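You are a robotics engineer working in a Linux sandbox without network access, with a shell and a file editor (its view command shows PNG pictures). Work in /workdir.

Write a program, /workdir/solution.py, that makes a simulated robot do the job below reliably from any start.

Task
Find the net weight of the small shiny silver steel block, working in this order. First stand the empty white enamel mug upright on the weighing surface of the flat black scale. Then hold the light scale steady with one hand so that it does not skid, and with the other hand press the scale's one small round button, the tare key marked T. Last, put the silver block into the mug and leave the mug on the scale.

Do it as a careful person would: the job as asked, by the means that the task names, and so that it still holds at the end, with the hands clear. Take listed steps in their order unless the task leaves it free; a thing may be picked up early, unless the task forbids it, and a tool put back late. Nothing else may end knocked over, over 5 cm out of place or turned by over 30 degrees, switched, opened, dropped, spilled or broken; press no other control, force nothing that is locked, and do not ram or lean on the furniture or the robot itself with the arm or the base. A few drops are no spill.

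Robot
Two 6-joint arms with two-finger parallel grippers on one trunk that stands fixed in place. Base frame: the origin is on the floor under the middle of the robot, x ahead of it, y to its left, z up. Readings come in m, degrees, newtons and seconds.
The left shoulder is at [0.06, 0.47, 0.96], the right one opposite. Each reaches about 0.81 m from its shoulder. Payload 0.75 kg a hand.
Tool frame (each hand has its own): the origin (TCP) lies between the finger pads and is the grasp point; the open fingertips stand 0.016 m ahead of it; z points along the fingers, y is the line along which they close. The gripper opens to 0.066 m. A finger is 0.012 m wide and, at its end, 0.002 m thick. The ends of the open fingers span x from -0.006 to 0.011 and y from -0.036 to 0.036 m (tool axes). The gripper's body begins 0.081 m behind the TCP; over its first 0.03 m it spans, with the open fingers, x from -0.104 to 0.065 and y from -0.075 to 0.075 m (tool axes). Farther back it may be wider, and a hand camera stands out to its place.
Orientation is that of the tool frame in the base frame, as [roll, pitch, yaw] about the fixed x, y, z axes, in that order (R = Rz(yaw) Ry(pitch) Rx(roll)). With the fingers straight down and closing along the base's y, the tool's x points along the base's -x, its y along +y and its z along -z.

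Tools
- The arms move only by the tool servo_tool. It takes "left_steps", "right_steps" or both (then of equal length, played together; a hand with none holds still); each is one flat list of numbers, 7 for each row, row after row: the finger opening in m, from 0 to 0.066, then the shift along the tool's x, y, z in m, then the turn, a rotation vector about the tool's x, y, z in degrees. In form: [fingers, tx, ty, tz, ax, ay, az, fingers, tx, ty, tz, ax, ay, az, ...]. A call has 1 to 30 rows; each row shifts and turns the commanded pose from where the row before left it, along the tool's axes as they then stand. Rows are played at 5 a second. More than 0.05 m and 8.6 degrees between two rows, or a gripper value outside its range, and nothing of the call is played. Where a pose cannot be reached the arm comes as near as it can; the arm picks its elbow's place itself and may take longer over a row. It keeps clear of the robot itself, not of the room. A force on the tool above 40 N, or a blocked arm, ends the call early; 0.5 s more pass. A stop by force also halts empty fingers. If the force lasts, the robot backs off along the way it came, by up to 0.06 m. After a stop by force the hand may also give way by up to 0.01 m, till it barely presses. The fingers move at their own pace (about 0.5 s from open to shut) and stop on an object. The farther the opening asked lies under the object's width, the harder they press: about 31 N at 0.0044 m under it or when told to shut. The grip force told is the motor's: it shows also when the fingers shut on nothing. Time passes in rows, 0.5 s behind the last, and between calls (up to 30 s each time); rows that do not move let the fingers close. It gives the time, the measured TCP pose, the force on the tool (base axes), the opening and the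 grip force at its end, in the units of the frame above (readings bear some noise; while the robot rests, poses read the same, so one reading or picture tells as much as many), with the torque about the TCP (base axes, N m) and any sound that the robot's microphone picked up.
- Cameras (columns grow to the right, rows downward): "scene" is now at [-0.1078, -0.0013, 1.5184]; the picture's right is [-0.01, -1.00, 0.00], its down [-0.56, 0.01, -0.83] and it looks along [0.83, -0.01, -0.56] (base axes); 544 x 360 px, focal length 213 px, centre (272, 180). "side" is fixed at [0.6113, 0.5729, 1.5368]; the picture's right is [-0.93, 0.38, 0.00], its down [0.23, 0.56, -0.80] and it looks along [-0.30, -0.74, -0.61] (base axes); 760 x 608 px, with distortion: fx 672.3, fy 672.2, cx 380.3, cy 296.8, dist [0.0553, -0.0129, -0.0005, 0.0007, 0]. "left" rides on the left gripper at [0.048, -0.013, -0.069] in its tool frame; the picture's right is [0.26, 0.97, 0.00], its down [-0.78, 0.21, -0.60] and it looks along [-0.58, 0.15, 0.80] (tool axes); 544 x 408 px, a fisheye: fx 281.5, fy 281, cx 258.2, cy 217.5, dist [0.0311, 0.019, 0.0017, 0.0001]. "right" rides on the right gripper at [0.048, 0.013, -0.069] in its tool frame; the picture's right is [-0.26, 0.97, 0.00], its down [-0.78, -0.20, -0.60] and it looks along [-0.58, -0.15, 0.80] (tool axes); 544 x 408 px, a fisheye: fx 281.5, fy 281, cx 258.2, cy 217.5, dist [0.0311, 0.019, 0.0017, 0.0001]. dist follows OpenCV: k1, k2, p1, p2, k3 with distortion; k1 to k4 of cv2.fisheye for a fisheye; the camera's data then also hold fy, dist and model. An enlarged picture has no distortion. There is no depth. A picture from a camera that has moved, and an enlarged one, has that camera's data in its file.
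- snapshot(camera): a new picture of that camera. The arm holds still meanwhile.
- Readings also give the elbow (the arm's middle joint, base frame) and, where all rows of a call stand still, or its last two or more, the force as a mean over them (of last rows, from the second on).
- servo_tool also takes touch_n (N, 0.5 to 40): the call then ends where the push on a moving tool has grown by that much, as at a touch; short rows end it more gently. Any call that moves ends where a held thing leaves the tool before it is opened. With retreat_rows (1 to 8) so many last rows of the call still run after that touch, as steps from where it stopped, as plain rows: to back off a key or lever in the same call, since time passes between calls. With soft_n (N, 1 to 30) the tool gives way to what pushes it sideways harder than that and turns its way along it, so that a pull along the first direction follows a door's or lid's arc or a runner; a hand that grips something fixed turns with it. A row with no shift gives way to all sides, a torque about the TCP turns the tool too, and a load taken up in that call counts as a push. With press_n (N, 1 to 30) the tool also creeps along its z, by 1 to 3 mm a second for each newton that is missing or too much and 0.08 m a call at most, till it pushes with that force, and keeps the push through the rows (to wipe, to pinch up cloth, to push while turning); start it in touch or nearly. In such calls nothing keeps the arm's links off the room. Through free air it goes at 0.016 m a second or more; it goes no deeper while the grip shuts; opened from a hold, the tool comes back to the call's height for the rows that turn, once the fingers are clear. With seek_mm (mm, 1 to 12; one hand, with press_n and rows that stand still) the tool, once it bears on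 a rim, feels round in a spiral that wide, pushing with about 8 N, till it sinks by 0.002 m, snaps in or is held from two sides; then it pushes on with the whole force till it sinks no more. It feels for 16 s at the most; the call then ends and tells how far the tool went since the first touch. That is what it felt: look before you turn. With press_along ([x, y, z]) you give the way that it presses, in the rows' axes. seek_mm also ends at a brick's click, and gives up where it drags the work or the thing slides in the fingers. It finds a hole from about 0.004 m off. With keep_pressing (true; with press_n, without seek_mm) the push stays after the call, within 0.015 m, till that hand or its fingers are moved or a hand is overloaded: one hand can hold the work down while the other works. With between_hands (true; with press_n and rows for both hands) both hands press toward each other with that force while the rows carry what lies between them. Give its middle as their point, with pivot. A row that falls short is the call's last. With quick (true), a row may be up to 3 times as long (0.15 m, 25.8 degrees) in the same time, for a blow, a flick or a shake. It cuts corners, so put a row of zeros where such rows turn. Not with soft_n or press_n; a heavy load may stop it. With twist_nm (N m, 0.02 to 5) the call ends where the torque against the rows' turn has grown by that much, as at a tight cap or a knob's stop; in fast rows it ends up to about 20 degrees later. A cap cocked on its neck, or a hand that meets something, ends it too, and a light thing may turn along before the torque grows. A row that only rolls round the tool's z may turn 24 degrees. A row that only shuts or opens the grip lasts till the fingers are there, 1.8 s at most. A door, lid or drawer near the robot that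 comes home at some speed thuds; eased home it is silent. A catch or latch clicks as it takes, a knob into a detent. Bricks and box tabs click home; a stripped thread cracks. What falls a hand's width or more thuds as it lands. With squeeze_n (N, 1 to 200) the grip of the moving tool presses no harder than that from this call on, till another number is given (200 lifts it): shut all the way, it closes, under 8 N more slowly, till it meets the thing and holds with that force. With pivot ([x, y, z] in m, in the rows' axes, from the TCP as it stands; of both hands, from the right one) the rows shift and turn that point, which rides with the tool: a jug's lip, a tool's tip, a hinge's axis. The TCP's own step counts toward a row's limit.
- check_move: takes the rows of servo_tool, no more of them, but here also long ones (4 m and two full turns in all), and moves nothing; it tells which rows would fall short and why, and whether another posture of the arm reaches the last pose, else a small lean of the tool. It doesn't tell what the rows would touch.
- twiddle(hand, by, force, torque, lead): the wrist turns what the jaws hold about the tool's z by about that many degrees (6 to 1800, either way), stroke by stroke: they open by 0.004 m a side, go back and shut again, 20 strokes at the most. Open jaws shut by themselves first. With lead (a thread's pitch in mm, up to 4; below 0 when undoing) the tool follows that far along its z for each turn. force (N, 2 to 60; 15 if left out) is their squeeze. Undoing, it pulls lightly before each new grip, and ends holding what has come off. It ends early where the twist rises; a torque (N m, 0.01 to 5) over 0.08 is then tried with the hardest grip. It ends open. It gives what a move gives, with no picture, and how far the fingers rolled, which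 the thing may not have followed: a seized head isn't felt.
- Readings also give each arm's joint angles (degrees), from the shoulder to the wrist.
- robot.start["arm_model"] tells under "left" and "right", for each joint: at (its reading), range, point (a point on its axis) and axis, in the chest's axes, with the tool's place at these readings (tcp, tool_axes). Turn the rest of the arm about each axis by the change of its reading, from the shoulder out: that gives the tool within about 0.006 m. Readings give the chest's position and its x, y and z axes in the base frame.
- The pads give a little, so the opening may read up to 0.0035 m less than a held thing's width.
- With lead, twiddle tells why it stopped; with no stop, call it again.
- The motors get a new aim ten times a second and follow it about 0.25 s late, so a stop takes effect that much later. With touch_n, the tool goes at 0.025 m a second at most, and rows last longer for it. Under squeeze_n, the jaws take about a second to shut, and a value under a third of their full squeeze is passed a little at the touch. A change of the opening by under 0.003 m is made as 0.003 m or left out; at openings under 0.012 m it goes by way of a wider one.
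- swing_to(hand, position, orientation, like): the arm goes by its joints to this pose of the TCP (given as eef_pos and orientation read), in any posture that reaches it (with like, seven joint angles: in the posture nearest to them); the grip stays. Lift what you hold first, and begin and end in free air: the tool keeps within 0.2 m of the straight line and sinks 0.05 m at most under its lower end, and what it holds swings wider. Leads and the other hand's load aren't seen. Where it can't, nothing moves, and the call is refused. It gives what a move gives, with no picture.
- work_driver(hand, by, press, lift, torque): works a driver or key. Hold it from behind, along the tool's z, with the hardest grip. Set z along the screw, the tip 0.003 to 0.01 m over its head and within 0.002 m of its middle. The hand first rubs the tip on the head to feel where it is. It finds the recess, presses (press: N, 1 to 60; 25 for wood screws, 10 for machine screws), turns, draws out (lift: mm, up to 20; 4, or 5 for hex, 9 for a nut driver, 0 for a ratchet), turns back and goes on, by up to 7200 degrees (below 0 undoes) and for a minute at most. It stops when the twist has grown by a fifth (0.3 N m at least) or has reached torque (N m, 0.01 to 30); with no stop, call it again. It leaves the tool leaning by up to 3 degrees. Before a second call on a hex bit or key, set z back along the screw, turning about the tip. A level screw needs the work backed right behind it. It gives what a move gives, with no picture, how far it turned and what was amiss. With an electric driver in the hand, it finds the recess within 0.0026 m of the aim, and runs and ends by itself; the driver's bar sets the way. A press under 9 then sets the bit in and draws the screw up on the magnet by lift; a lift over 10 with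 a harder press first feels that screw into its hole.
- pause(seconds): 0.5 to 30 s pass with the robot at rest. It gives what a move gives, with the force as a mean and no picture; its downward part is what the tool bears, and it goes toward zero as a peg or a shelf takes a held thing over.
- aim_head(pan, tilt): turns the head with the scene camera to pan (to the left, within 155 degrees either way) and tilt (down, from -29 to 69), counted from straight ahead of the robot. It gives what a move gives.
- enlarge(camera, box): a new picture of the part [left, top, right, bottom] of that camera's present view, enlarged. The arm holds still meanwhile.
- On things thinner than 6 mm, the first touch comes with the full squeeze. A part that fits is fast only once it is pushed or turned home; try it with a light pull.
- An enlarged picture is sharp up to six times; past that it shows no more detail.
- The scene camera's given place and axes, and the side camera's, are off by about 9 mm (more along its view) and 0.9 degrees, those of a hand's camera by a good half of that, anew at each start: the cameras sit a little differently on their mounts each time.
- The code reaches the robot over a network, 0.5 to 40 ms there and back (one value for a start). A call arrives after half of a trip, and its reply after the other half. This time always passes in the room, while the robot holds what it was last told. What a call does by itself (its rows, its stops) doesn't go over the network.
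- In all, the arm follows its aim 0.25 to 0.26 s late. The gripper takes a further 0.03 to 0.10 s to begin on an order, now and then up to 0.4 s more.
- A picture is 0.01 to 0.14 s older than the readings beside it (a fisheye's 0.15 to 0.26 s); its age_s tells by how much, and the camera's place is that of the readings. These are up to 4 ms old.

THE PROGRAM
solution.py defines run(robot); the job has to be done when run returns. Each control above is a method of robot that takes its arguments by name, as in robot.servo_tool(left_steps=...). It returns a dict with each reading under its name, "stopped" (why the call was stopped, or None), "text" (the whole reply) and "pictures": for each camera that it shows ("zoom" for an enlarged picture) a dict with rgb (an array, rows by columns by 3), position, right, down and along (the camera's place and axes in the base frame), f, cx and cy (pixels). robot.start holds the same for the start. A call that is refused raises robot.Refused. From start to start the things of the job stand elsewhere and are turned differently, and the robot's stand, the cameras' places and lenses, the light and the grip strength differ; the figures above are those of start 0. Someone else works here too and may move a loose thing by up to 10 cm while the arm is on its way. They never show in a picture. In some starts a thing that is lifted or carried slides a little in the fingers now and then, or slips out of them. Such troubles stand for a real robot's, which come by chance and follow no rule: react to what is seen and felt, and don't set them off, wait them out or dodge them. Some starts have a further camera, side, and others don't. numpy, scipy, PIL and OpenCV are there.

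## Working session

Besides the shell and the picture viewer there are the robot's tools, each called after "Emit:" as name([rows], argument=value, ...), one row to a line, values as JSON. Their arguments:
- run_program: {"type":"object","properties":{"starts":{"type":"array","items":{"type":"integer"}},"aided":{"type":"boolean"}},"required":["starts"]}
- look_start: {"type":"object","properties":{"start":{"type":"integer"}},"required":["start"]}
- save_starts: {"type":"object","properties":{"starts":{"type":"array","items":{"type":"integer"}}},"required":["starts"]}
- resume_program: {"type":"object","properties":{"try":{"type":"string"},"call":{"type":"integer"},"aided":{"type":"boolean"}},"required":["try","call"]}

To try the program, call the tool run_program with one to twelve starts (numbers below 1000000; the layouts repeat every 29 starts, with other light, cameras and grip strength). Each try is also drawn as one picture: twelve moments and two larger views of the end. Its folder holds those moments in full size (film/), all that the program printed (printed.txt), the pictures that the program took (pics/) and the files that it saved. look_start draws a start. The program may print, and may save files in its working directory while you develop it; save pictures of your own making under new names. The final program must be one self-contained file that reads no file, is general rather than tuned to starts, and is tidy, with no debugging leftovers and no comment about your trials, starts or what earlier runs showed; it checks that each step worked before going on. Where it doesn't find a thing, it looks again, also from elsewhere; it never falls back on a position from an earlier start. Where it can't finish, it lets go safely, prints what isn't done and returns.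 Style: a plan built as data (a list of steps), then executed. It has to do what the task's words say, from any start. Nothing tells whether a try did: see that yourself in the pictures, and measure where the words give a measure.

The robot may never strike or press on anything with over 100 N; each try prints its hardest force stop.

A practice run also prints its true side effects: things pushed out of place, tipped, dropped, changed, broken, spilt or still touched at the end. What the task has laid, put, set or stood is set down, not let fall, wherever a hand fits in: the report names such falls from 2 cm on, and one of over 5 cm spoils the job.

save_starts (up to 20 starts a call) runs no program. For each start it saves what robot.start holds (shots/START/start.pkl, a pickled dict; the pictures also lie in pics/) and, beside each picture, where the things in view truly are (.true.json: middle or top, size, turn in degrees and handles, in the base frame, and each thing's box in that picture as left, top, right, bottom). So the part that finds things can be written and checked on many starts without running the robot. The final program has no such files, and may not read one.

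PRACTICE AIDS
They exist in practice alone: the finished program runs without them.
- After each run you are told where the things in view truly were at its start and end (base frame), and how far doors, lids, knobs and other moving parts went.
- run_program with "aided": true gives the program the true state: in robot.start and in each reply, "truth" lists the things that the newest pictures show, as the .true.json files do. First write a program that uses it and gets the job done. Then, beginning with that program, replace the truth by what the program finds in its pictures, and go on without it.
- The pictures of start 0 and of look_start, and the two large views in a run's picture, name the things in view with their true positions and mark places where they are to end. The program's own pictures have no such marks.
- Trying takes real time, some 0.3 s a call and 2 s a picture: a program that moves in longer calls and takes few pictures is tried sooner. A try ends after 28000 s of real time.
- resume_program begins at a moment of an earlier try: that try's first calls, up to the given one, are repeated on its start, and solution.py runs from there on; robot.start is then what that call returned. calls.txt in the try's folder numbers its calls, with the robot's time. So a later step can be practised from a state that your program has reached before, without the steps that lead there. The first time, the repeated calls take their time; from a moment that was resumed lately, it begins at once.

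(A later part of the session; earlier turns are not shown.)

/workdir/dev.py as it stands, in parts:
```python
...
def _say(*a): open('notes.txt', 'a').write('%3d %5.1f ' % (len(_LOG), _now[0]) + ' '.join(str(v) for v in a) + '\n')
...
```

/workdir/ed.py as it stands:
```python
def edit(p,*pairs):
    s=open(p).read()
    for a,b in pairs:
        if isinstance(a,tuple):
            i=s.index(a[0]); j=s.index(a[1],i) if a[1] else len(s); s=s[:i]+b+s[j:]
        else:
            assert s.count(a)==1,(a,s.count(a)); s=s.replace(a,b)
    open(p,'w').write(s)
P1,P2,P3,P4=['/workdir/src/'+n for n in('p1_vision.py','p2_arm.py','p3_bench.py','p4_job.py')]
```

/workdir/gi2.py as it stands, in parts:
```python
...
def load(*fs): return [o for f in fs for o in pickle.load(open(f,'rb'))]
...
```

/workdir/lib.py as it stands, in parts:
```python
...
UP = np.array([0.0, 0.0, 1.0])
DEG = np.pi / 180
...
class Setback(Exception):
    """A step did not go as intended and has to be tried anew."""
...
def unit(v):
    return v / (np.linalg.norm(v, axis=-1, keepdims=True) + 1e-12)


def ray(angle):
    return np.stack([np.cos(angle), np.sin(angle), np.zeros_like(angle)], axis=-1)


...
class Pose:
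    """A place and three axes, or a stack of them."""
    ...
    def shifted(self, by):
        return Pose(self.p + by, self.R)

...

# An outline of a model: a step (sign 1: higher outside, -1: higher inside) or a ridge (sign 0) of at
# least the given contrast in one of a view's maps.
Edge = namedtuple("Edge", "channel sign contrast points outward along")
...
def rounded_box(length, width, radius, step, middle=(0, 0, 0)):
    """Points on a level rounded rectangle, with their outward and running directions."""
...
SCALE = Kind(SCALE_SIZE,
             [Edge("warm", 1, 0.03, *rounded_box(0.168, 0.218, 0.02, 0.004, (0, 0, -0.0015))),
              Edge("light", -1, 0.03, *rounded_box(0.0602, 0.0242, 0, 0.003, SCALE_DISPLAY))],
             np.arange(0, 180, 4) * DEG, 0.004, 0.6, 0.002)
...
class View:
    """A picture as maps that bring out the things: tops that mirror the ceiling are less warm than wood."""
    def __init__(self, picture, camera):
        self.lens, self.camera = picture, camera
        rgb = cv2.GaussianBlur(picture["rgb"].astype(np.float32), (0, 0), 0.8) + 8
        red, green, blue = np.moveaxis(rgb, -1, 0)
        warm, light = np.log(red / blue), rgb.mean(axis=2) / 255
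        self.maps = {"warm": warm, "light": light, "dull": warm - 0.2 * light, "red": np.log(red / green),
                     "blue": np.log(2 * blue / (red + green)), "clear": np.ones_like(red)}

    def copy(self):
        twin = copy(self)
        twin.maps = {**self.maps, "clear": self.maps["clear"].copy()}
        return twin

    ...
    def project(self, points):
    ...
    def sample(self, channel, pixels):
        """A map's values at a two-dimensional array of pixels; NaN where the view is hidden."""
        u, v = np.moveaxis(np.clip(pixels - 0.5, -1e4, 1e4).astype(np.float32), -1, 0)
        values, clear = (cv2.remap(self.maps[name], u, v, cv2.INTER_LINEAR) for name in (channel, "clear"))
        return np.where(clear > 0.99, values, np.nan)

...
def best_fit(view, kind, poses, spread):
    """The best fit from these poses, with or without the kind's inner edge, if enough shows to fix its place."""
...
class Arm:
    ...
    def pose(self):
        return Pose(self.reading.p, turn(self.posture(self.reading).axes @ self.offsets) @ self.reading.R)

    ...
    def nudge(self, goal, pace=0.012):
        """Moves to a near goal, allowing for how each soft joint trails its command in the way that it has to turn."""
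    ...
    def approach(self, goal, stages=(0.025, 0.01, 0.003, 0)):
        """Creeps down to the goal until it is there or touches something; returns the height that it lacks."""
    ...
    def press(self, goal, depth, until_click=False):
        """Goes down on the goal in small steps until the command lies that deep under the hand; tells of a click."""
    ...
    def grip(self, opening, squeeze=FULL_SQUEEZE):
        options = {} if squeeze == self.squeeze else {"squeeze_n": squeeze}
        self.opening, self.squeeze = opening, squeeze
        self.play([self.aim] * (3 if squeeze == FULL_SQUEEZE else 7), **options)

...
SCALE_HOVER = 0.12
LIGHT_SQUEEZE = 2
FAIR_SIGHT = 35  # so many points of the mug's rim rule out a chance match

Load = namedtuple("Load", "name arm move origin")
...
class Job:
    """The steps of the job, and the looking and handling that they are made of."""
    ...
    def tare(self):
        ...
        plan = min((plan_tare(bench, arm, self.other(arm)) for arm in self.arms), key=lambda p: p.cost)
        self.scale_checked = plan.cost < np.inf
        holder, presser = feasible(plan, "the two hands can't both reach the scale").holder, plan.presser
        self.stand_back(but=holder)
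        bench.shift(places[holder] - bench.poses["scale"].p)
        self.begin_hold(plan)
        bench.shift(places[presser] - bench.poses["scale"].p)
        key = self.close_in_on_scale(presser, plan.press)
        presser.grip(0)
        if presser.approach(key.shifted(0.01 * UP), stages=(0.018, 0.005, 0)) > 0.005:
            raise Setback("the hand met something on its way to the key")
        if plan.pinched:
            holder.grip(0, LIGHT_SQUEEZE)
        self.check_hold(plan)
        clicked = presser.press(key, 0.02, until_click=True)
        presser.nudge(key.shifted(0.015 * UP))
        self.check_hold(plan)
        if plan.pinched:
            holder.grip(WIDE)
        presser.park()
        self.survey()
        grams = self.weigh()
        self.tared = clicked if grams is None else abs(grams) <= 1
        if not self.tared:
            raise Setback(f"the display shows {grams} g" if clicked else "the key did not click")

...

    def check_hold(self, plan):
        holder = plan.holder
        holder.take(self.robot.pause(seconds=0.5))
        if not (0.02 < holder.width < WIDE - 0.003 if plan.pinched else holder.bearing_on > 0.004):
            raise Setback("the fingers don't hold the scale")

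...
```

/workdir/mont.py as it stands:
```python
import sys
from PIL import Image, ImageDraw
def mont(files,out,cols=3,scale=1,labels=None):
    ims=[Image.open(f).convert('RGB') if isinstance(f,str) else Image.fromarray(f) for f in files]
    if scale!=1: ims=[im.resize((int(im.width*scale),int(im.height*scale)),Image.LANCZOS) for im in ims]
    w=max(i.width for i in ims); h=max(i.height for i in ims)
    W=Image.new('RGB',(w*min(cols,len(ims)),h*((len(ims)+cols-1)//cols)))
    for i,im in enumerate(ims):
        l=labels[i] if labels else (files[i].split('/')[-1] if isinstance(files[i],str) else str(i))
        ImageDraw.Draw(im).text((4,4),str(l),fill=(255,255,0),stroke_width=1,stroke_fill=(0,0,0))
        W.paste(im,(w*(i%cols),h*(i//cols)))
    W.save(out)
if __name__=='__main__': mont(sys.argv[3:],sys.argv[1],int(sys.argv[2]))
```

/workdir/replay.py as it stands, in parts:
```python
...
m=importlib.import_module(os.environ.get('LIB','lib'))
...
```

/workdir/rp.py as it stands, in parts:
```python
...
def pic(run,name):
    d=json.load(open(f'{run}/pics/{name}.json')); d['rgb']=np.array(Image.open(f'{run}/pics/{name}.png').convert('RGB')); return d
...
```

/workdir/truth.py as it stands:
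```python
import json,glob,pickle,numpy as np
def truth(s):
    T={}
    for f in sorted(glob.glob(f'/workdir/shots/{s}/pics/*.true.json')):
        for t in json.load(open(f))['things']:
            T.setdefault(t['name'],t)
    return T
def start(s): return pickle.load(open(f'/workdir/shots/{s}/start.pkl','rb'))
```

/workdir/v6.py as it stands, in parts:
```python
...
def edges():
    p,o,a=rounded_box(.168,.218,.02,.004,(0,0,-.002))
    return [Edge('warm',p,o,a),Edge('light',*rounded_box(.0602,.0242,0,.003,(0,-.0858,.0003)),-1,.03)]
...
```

View /tmp/a.png

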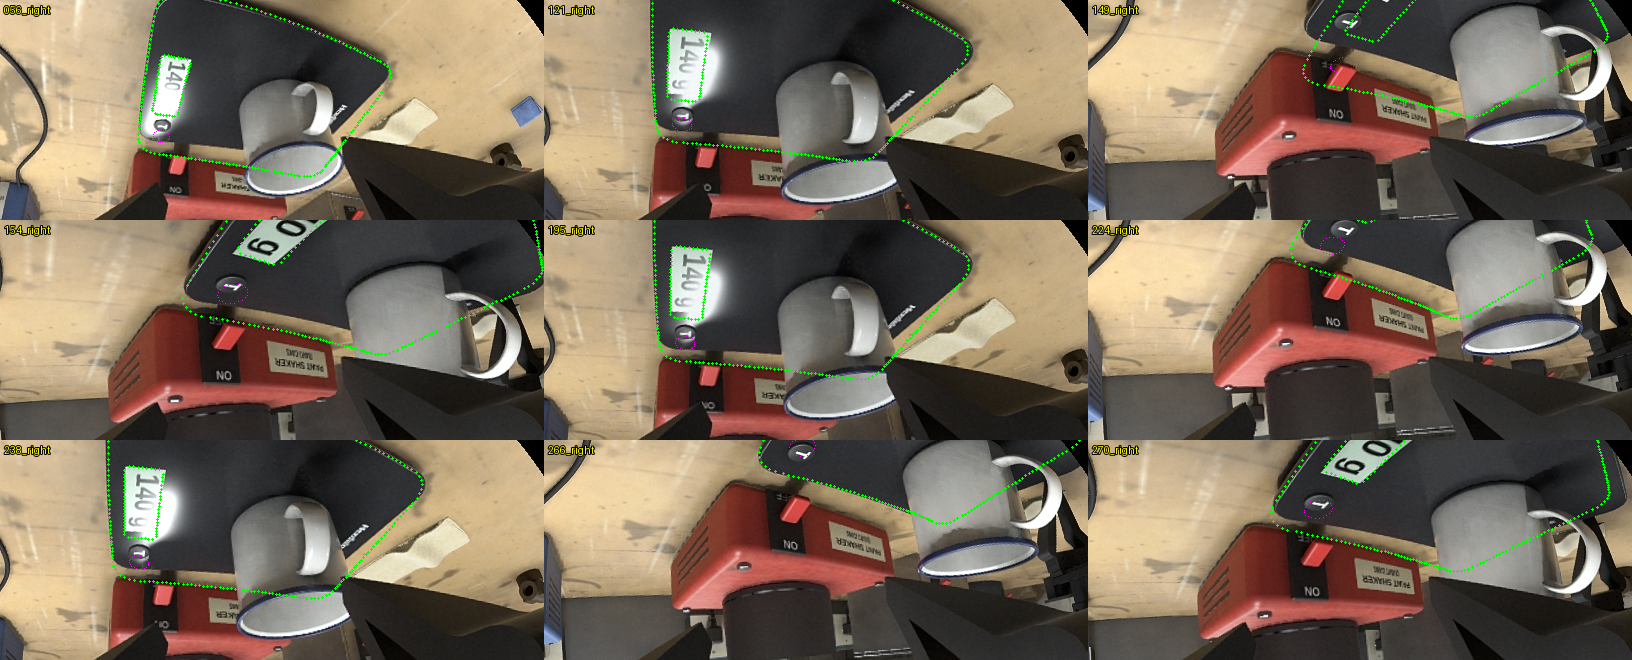

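```bash
cd /workdir && ls runs | sed 's/_start.*//' | sort | uniq -c | tail -30 | tr '\n' ' '; ls runs/*/log.pkl | wc -l; du -sh runs; cat lv.py; nproc; ls *.py
```

```text
     11 024      12 025       8 026       8 027      12 028       4 029       1 030       1 031      12 032       1 033      12 034       1 035       6 036       1 037      12 038       4 039       2 040      12 041       2 042       3 043      12 044       6 045       5 046       6 047       8 048       6 049       4 050       4 051      12 052      12 053 174
8.6G	runs
# show locate entries: lv.py RUN idx...
import pickle,sys,cv2,numpy as np
from mont import mont
L=pickle.load(open(sys.argv[1]+'/log.pkl','rb')); ims=[];lab=[]
for i in map(int,sys.argv[2:]):
    e=L[i-1]; j=i-1
    while L[j][0] not in('snapshot','enlarge'): j-=1
    im=list(L[j][3]['pictures'].values())[0]['rgb'].copy()
    if e[0]=='locate' and e[3]['points'] is not None:
        for q in e[3]['points']: cv2.circle(im,(int(q[0]),int(q[1])),0,(0,255,0),-1)
    ims.append(im); lab.append(i)
mont(ims,'/tmp/a.png',3,1,lab)
2
b131.py
bc.py
bh.py
bs.py
cal.py
data.py
dev.py
drop.py
drop2.py
drop3.py
ds.py
e1.py
e10.py
e2.py
e3.py
e4.py
e5.py
e6.py
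e7.py
e8.py
e9.py
ed.py
el.py
ev.py
exp2.py
explib.py
far.py
fs2.py
fstat.py
gb.py
gi.py
gi2.py
gi3.py
hb.py
hb2.py
hb3.py
hb4.py
hb5.py
hm.py
hv.py
kin.py
lag.py
lagstat.py
lib.py
lv.py
mc.py
mont.py
ms.py
ms2.py
ms3.py
ms4.py
ms5.py
ms6.py
ms7.py
ms8.py
mv.py
o1.py
o2.py
o3.py
o4.py
o5.py
oh.py
pv.py
rb.py
rd.py
replay.py
rf.py
rh.py
rp.py
sim.py
solution.py
t1.py
t10.py
t11.py
t12.py
t13.py
t14.py
t15.py
t16.py
t17.py
t2.py
t20.py
t21.py
t22.py
t23.py
t24.py
t25.py
t26.py
t3.py
t30.py
t31.py
t32.py
t33.py
t34.py
t35.py
t4.py
t5.py
t6.py
t7.py
t8.py
t9.py
tr.py
truth.py
v0.py
v1.py
v2.py
v3.py
v4.py
v5.py
v6.py
v7.py
vcore.py
x1.py
zm.py
```

```bash
cd /workdir && cat > /tmp/r2.py <<'E'
import sys; sys.path.insert(0,'/workdir')
from replay import *
for n in ('121_right','056_right','154_right','130_left'):
    p=pic('runs/053_start1075',n); v=m.View(p,m.Pose())
    print(n); np.set_printoptions(precision=2)
    x={'121_right':185,'056_right':200,'154_right':270,'130_left':250}[n]
    ys={'121_right':range(122,156,2),'056_right':range(132,166,2),'154_right':range(76,110,2),'130_left':range(100,300,12)}[n]
    for k in ('warm','red','light'): print(k,v.maps[k][list(ys),x])
E
python3 /tmp/r2.py
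```

```text
121_right
warm [0.03 0.04 0.05 0.03 0.04 0.24 0.33 0.41 0.41 0.4  0.38 0.45 0.91 1.13 1.06 1.05 1.04]
red [0.08 0.08 0.08 0.09 0.08 0.16 0.13 0.14 0.14 0.14 0.14 0.21 0.59 0.85 0.87 0.89 0.87]
light [0.22 0.22 0.21 0.21 0.21 0.22 0.45 0.47 0.46 0.42 0.35 0.29 0.19 0.18 0.21 0.22 0.22]
056_right
warm [-0.05 -0.05 -0.05 -0.01  0.02  0.06  0.27  0.36  0.41  0.41  0.4   0.4   0.38  0.43  0.92  1.06  1.04]
red [ 0.   -0.01  0.    0.03  0.06  0.07  0.13  0.13  0.14  0.14  0.14  0.15  0.14  0.2   0.57  0.83  0.88]
light [0.23 0.24 0.24 0.24 0.24 0.23 0.32 0.56 0.56 0.55 0.52 0.46 0.43 0.38 0.21 0.22 0.24]
154_right
warm [-0.01  0.    0.01  0.05  0.07  0.08  0.08  0.17  0.35  0.42  0.45  0.44  0.43  0.4   0.43  0.56  1.04]
red [0.03 0.03 0.03 0.07 0.09 0.09 0.09 0.11 0.14 0.14 0.14 0.14 0.15 0.15 0.17 0.31 0.69]
light [0.22 0.22 0.22 0.22 0.22 0.23 0.24 0.23 0.38 0.54 0.54 0.51 0.48 0.42 0.26 0.25 0.2 ]
130_left
warm [-0.09 -0.11 -0.12  0.06  0.07  0.05  0.05  0.07  0.12  0.16 -0.29  0.01  0.01  0.01  0.02 -0.02  1.  ]
red [-0.    0.01 -0.04  0.01  0.02  0.02  0.02  0.03  0.06  0.07 -0.   -0.01 -0.01 -0.01 -0.   -0.01  0.87]
light [0.18 0.14 0.08 0.28 0.33 0.43 0.51 0.49 0.49 0.42 0.24 0.53 0.55 0.54 0.55 0.88 0.27]
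```

```bash
cd /workdir && cp lib.py old/lib_053.py && cp -r src old/src_053 && cat > sc_collect.py <<'E'
# collects the scale's locate calls (with their pictures) of recent dev runs
import pickle,glob,numpy as np,os
os.makedirs('/tmp/sc',exist_ok=True); n=0
for f in sorted(glob.glob('runs/*/log.pkl')):
    if int(f.split('/')[1][:3])<24: continue
    L=pickle.load(open(f,'rb')); out=[]; pic=None
    for i,e in enumerate(L):
        if e[0] in('snapshot','enlarge'): pic=list(e[3]['pictures'].values())[0]
        if e[0]=='locate' and e[1]=='scale' and 'clear' in e[2] and 'poses' in e[2]: out.append((i+1,pic,e[2],e[3]['points']))
    n+=len(out)
    if out: pickle.dump(out,open('/tmp/sc/'+f.split('/')[1]+'.pkl','wb'))
print(n)
E
time python3 sc_collect.py; ls /tmp/sc | wc -l; du -sh /tmp/sc
```

```text
3674
111
2.3G	/tmp/sc
real	0m8.215s
user	0m3.966s
sys	0m2.970s
```

```bash
cd /workdir && cat > /tmp/r3.py <<'E'
import sys; sys.path.insert(0,'/workdir')
import pickle,glob,numpy as np
import lib as m
np.set_printoptions(precision=2,suppress=True,linewidth=170)
rows=[]
for f in sorted(glob.glob('/tmp/sc/*.pkl')):
    D=pickle.load(open(f,'rb')); by={}
    for i,pic,k,pts in D:
        if pts is None: continue
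        v=m.View(pic,m.Pose(*k['camera'])); n=len(m.SCALE.edges[0].points); q=pts[:n]
        t=m.unit(np.roll(q,-1,0)-np.roll(q,1,0)); nrm=t[:,::-1]*[1,-1]; nrm*=np.sign(((q-q.mean(0))*nrm).sum())
        o,inn=v.sample('warm',np.array([q+8*nrm,q-5*nrm]))
        by.setdefault(pic.get('model')=='fisheye',[]).append([np.nanmedian(o),np.nanpercentile(o,85),np.nanmedian(inn)])
    for k,r in by.items(): rows.append([k,*np.nanmedian(r,0)])
rows=np.array(rows)
for k in (0,1): print(k); print(np.percentile(rows[rows[:,0]==k][:,1:],[0,5,25,50,75,95,100],axis=0))
E
time python3 /tmp/r3.py 2>/dev/null
```

```text
0
[[ 0.31  0.34 -0.11]
 [ 0.34  0.38 -0.07]
 [ 0.39  0.43 -0.02]
 [ 0.41  0.45  0.  ]
 [ 0.43  0.47  0.02]
 [ 0.46  0.52  0.05]
 [ 0.49  0.56  0.07]]
1
[[ 0.28  0.32 -0.12]
 [ 0.29  0.36 -0.08]
 [ 0.33  0.39 -0.05]
 [ 0.37  0.43 -0.01]
 [ 0.4   0.46  0.02]
 [ 0.45  0.52  0.08]
 [ 0.49  0.53  0.1 ]]
real	0m21.605s
user	0m20.585s
sys	0m0.597s
```

```bash
cd /workdir && python3 - <<'E'
from ed import *
edit(P1,('[Edge("warm", 1, 0.03, *rounded_box(0.168','[Edge("wood", 1, 0.03, *rounded_box(0.168'),
('''                     "blue": np.log(2 * blue / (red + green)), "clear": np.ones_like(red)}''',
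 '''                     "wood": np.minimum(warm, WOOD_WARMTH), "blue": np.log(2 * blue / (red + green)),
                     "clear": np.ones_like(red)}'''),
('''# An outline of a model:''','''WOOD_WARMTH = 0.5  # the scale's outline is sought up to this warmth only, so that red things make no edge on wood

# An outline of a model:'''))
E
./mk final; cat > sc_reg.py <<'E'
import sys,pickle,glob,numpy as np,importlib.util
from multiprocessing import Pool
import lib as new
sp=importlib.util.spec_from_file_location('oldlib','old/lib_053.py'); old=importlib.util.module_from_spec(sp); sp.loader.exec_module(old)
def one(m,pic,k):
    v=m.View(pic,m.Pose(*k['camera'])); s=v.maps['clear']; s[:]=np.unpackbits(k['clear'])[:s.size].reshape(s.shape)
    f=m.best_fit(v,m.SCALE,[m.Pose(*p) for p in k['poses']],k['spread'])
    return f and (f.share,f.count,f.pose.p,f.pose.R,v.project(f.pose(m.SCALE.edges[0].points)))
def job(f):
    return [(f,i,pic.get('model')=='fisheye',one(old,pic,k),one(new,pic,k)) for i,pic,k,pts in pickle.load(open(f,'rb'))]
if __name__=='__main__':
    with Pool(2) as p: R=sum(p.map(job,sorted(glob.glob('/tmp/sc/*.pkl')),1),[])
    pickle.dump(R,open('/tmp/screg.pkl','wb'))
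E
export OMP_NUM_THREADS=1 OPENBLAS_NUM_THREADS=1; time python3 sc_reg.py; python3 /tmp/r1.py
```

```text
1664 lib.py
[('left', np.float64(0.8977272727272727), np.int64(79)), ('right', np.float64(0.8777777777777778), np.int64(79))]
010_left True scale [542.5  61.4 915.5] 7.8 key [608.6 -16.4 918.5] offs [-0.  -1.5 -2.2 -1.  -1.2] tip [ 487.8  109.7 1032.6] tilt 21
056_right True scale [543.8  51.4 914.6] 6.1 key [607.7 -28.2 917.6] offs [ 0.2 -1.7  0.8 -1.2 -1.8] tip [ 457.3  -28.2 1061.9] tilt 33
066_left True scale [542.6  61.2 917.3] 8.0 key [609.1 -16.3 920.3] offs [-0.  -1.5 -2.2 -1.  -1.2] tip [ 472.4   87.1 1029.7] tilt 21
121_right True scale [542.9  53.4 913.8] 6.7 key [607.6 -25.7 916.8] offs [ 0.2 -1.6  0.9 -1.2 -2.2] tip [ 487.3   -2.4 1016.7] tilt 41
130_left True scale [541.6  61.3 917.9] 7.9 key [607.9 -16.4 920.9] offs [-0.  -1.5 -2.2 -1.  -1.2] tip [ 468.2  108.9 1003.6] tilt 20
149_right True scale [537.6  57.9 912.4] 7.3 key [603.1 -20.4 915.4] offs [ 0.2 -1.6  0.9 -1.2 -2.2] tip [ 571.   -67.5 1018.8] tilt 54
154_right True scale [536.8  58.2 912.4] 7.7 key [602.8 -19.6 915.4] offs [ 0.2 -1.6  0.9 -1.2 -2.2] tip [562.8 -48.4 985. ] tilt 54
195_right True scale [543.2  53.  914. ] 6.9 key [608.1 -25.7 917. ] offs [ 0.2 -1.6  1.  -1.2 -2.5] tip [ 488.5   -3.1 1021.5] tilt 40
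224_right True scale [538.4  58.3 911.7] 7.4 key [604.1 -19.8 914.7] offs [ 0.2 -1.6  1.  -1.2 -2.5] tip [ 571.   -66.3 1027.6] tilt 55
238_right True scale [542.7  53.4 913.8] 7.1 key [607.9 -25.2 916.8] offs [ 0.2 -1.5  1.  -1.3 -2.6] tip [ 486.7   -1.4 1022.5] tilt 40
266_right True scale [538.1  57.7 911.9] 7.7 key [604.2 -20.1 914.9] offs [ 0.2 -1.5  1.  -1.3 -2.6] tip [ 569.7  -67.8 1026.3] tilt 54
270_right True scale [537.8  58.9 911.5] 7.7 key [603.8 -19.  914.5] offs [ 0.2 -1.6  1.  -1.3 -2.6] tip [559.2 -51.2 988.2] tilt 54
real	6m53.660s
user	13m29.123s
sys	0m1.691s
```

View /tmp/a.png

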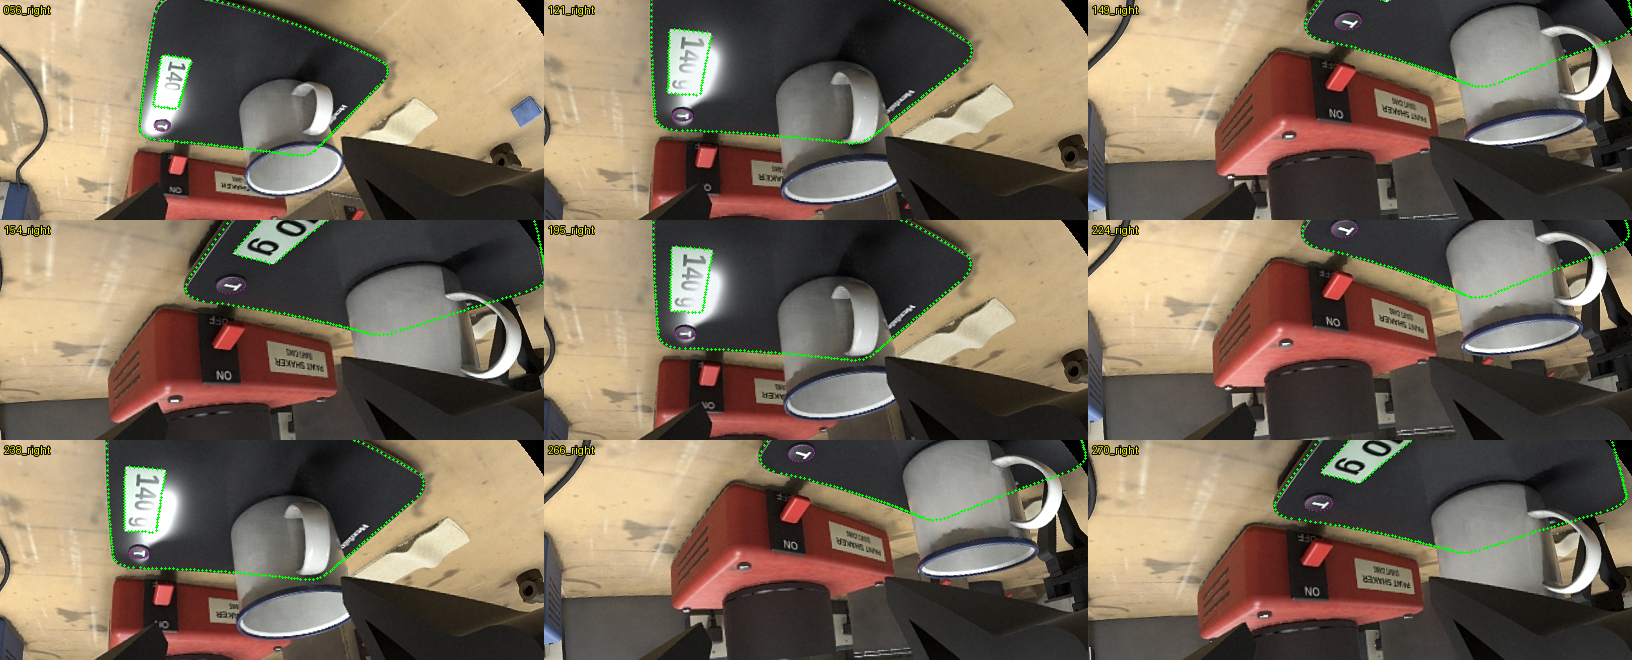

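```bash
cd /workdir && cat > /tmp/r4.py <<'E'
import sys; sys.path.insert(0,'/workdir')
import pickle,numpy as np,cv2
from mont import mont
R=pickle.load(open('/tmp/screg.pkl','rb'))
for h in (False,True):
    S=[r for r in R if r[2]==h]
    print('hand' if h else 'head',len(S),'lost',sum(1 for r in S if r[3] and not r[4]),'gained',sum(1 for r in S if r[4] and not r[3]),'neither',sum(1 for r in S if not r[4] and not r[3]))
    B=[r for r in S if r[3] and r[4]]
    d=np.array([np.linalg.norm(r[3][2]-r[4][2]) for r in B])*1e3; dc=np.array([r[4][1]-r[3][1] for r in B])
    print(' dpos pct',np.percentile(d,[50,90,99,100]).round(2),'dcount',np.percentile(dc,[0,1,10,50,90,99,100]))
    for r,x,c in zip(B,d,dc):
        if x>2.5: print('  ',r[0][8:-4],r[1],'%.1f'%x,'%.2f %d -> %.2f %d'%(r[3][0],r[3][1],r[4][0],r[4][1]))
    for r in S:
        if bool(r[3])!=bool(r[4]): print('  X',r[0][8:-4],r[1],r[3] and ('%.2f %d'%r[3][:2]),r[4] and ('%.2f %d'%r[4][:2]))
E
python3 /tmp/r4.py
```

```text
head 1171 lost 0 gained 0 neither 1
 dpos pct [0.01 0.08 0.19 1.24] dcount [-3. -1.  0.  0.  0.  2.  6.]
hand 2503 lost 5 gained 0 neither 213
 dpos pct [ 0.    0.04  5.18 22.37] dcount [-2.   -1.    0.    0.    0.   12.16 57.  ]
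   024_start139 90 4.3 0.89 93 -> 0.98 104
   024_start139 187 8.6 0.93 52 -> 1.00 56
   024_start141 57 6.6 0.91 147 -> 0.96 156
   024_start141 124 5.8 0.91 115 -> 0.99 125
   024_start141 153 4.5 0.92 120 -> 0.97 127
   024_start141 182 4.2 0.93 124 -> 0.97 130
   024_start141 198 2.9 0.69 29 -> 0.77 33
   024_start141 211 6.1 0.97 87 -> 1.00 93
   024_start143 20 4.8 0.90 79 -> 0.92 83
   024_start143 236 17.5 0.78 62 -> 1.00 73
   025_start150 119 22.1 0.82 166 -> 1.00 201
   025_start150 137 12.7 0.80 137 -> 0.96 163
   025_start150 273 3.5 0.85 162 -> 0.91 172
   025_start157 57 6.4 0.89 66 -> 0.97 76
   025_start159 285 3.7 0.95 122 -> 1.00 127
   025_start164 72 12.2 0.90 114 -> 1.00 129
   025_start170 20 4.0 0.92 83 -> 0.96 87
   025_start170 82 8.2 0.94 165 -> 1.00 175
   025_start173 89 18.3 0.79 160 -> 0.98 197
   025_start173 107 3.6 0.85 165 -> 0.91 178
   026_start150 98 22.4 0.80 163 -> 1.00 201
   026_start150 116 13.8 0.81 148 -> 0.98 174
   026_start176 124 4.7 0.75 141 -> 0.89 167
   026_start177 92 2.8 0.94 68 -> 1.00 72
   027_start179 113 5.1 0.83 146 -> 0.90 158
   027_start179 384 3.7 0.91 166 -> 0.93 170
   027_start179 389 2.9 0.93 173 -> 0.92 171
   028_start186 25 5.0 0.89 103 -> 1.00 117
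   028_start186 59 5.2 1.00 70 -> 1.00 86
   028_start186 90 5.1 1.00 76 -> 1.00 93
   036_start1023 45 6.0 0.95 58 -> 1.00 62
   043_start1023 122 3.8 1.00 71 -> 1.00 72
   045_start1050 128 5.3 0.82 137 -> 0.99 165
   045_start1051 88 5.3 1.00 23 -> 1.00 22
   045_start1051 275 3.4 0.89 70 -> 1.00 75
   046_start1051 244 7.1 0.90 82 -> 0.99 88
   048_start1050 74 12.1 0.71 115 -> 0.99 160
   048_start1050 257 7.3 1.00 57 -> 1.00 55
   048_start1051 277 5.4 0.88 82 -> 0.96 93
   049_start1056 43 5.9 0.87 67 -> 0.90 74
   049_start1056 49 6.9 0.88 22 -> 1.00 25
   050_start1050 77 10.8 0.79 135 -> 0.97 167
   050_start1054 275 2.6 0.82 51 -> 1.00 61
   051_start1053 299 2.6 1.00 39 -> 1.00 40
   051_start1056 27 4.6 1.00 105 -> 1.00 104
  X 025_start159 20 1.00 37 None
  X 028_start192 25 0.74 59 None
  X 039_start1032 19 1.00 40 None
  X 046_start1055 289 0.87 20 None
  X 050_start1054 192 0.82 23 None
```

```bash
cd /workdir && cat > /tmp/r5.py <<'E'
import sys; sys.path.insert(0,'/workdir')
import pickle,numpy as np,cv2
from mont import mont
R=pickle.load(open('/tmp/screg.pkl','rb')); ims=[];lab=[]
for r in R:
    if bool(r[3])!=bool(r[4]):
        pic=[p for i,p,k,_ in pickle.load(open(r[0],'rb')) if i==r[1]][0]; im=pic['rgb'].copy()
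        for q in r[3][4]: cv2.circle(im,(int(q[0]),int(q[1])),1,(0,255,0),-1)
        ims.append(im); lab.append(r[0][8:-4])
mont(ims,'/tmp/a.png',3,1,lab)
E
python3 /tmp/r5.py
```

```text
(no output)
```

View /tmp/a.png

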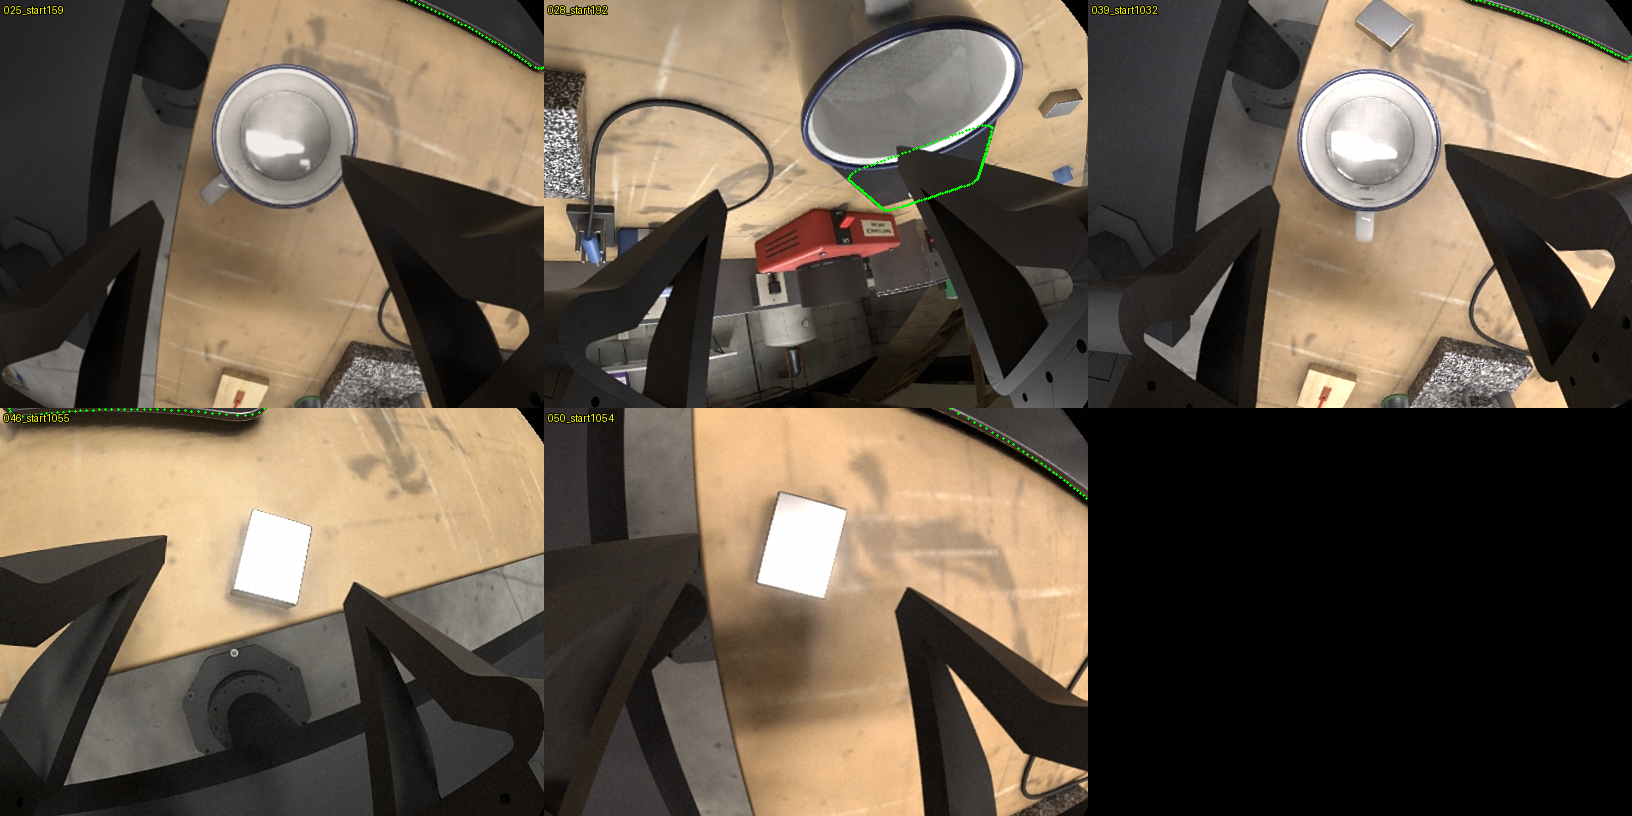

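```bash
cd /workdir && python3 - <<'E'
from ed import *
edit(P4,('''        presser.grip(0)
        if presser.approach(key.shifted(0.01 * UP), stages=(0.018, 0.005, 0)) > 0.005:
            raise Setback("the hand met something on its way to the key")
        if plan.pinched:
            holder.grip(0, LIGHT_SQUEEZE)
        self.check_hold(plan)
        clicked = presser.press(key, 0.02, until_click=True)
        presser.nudge(key.shifted(0.015 * UP))
        self.check_hold(plan)
''','''        presser.grip(0)
        clicked = any(self.press_key(plan, key.shifted(aside)) for aside in AROUND_KEY)
'''),
('''    def check_hold(self, plan):
''','''    def press_key(self, plan, key):
        """Presses once where the key is taken to be, with the scale held; tells whether it clicked."""
        presser = plan.presser
        if presser.approach(key.shifted(0.01 * UP), stages=(0.018, 0.005, 0)) > 0.005:
            raise Setback("the hand met something on its way to the key")
        if plan.pinched:
            plan.holder.grip(0, LIGHT_SQUEEZE)
        self.check_hold(plan)
        clicked = presser.press(key, 0.02, until_click=True)
        presser.nudge(key.shifted(0.015 * UP))
        self.check_hold(plan)
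        return clicked

    def check_hold(self, plan):
'''),
('''LIGHT_SQUEEZE = 2
''','''LIGHT_SQUEEZE = 2
AROUND_KEY = [0 * UP, *0.01 * ray(np.array([0, 120, 240, 60, 180, 300]) * DEG)]  # tried in turn until it clicks
'''))
E
cat > bias.py <<'E'

# DEV: aims 14 mm beside the key
_cios = Job.close_in_on_scale; _ptare = plan_tare; _presses = []
def plan_tare(b, h, p):
    t = _ptare(b, h, p); _presses.append(t.press); return t
def _cios2(j, arm, rel):
    g = _cios(j, arm, rel)
    if any(rel is p for p in _presses):
        a = (hash(round(float(j.robot.start['left_eef_pos'][0]), 3)) % 360) * DEG
        _say('READ bias', a / DEG); g = g.shifted(0.014 * ray(a))
    return g
Job.close_in_on_scale = _cios2
E
./mk dev bias.py
```

```text
1671 lib.py
```

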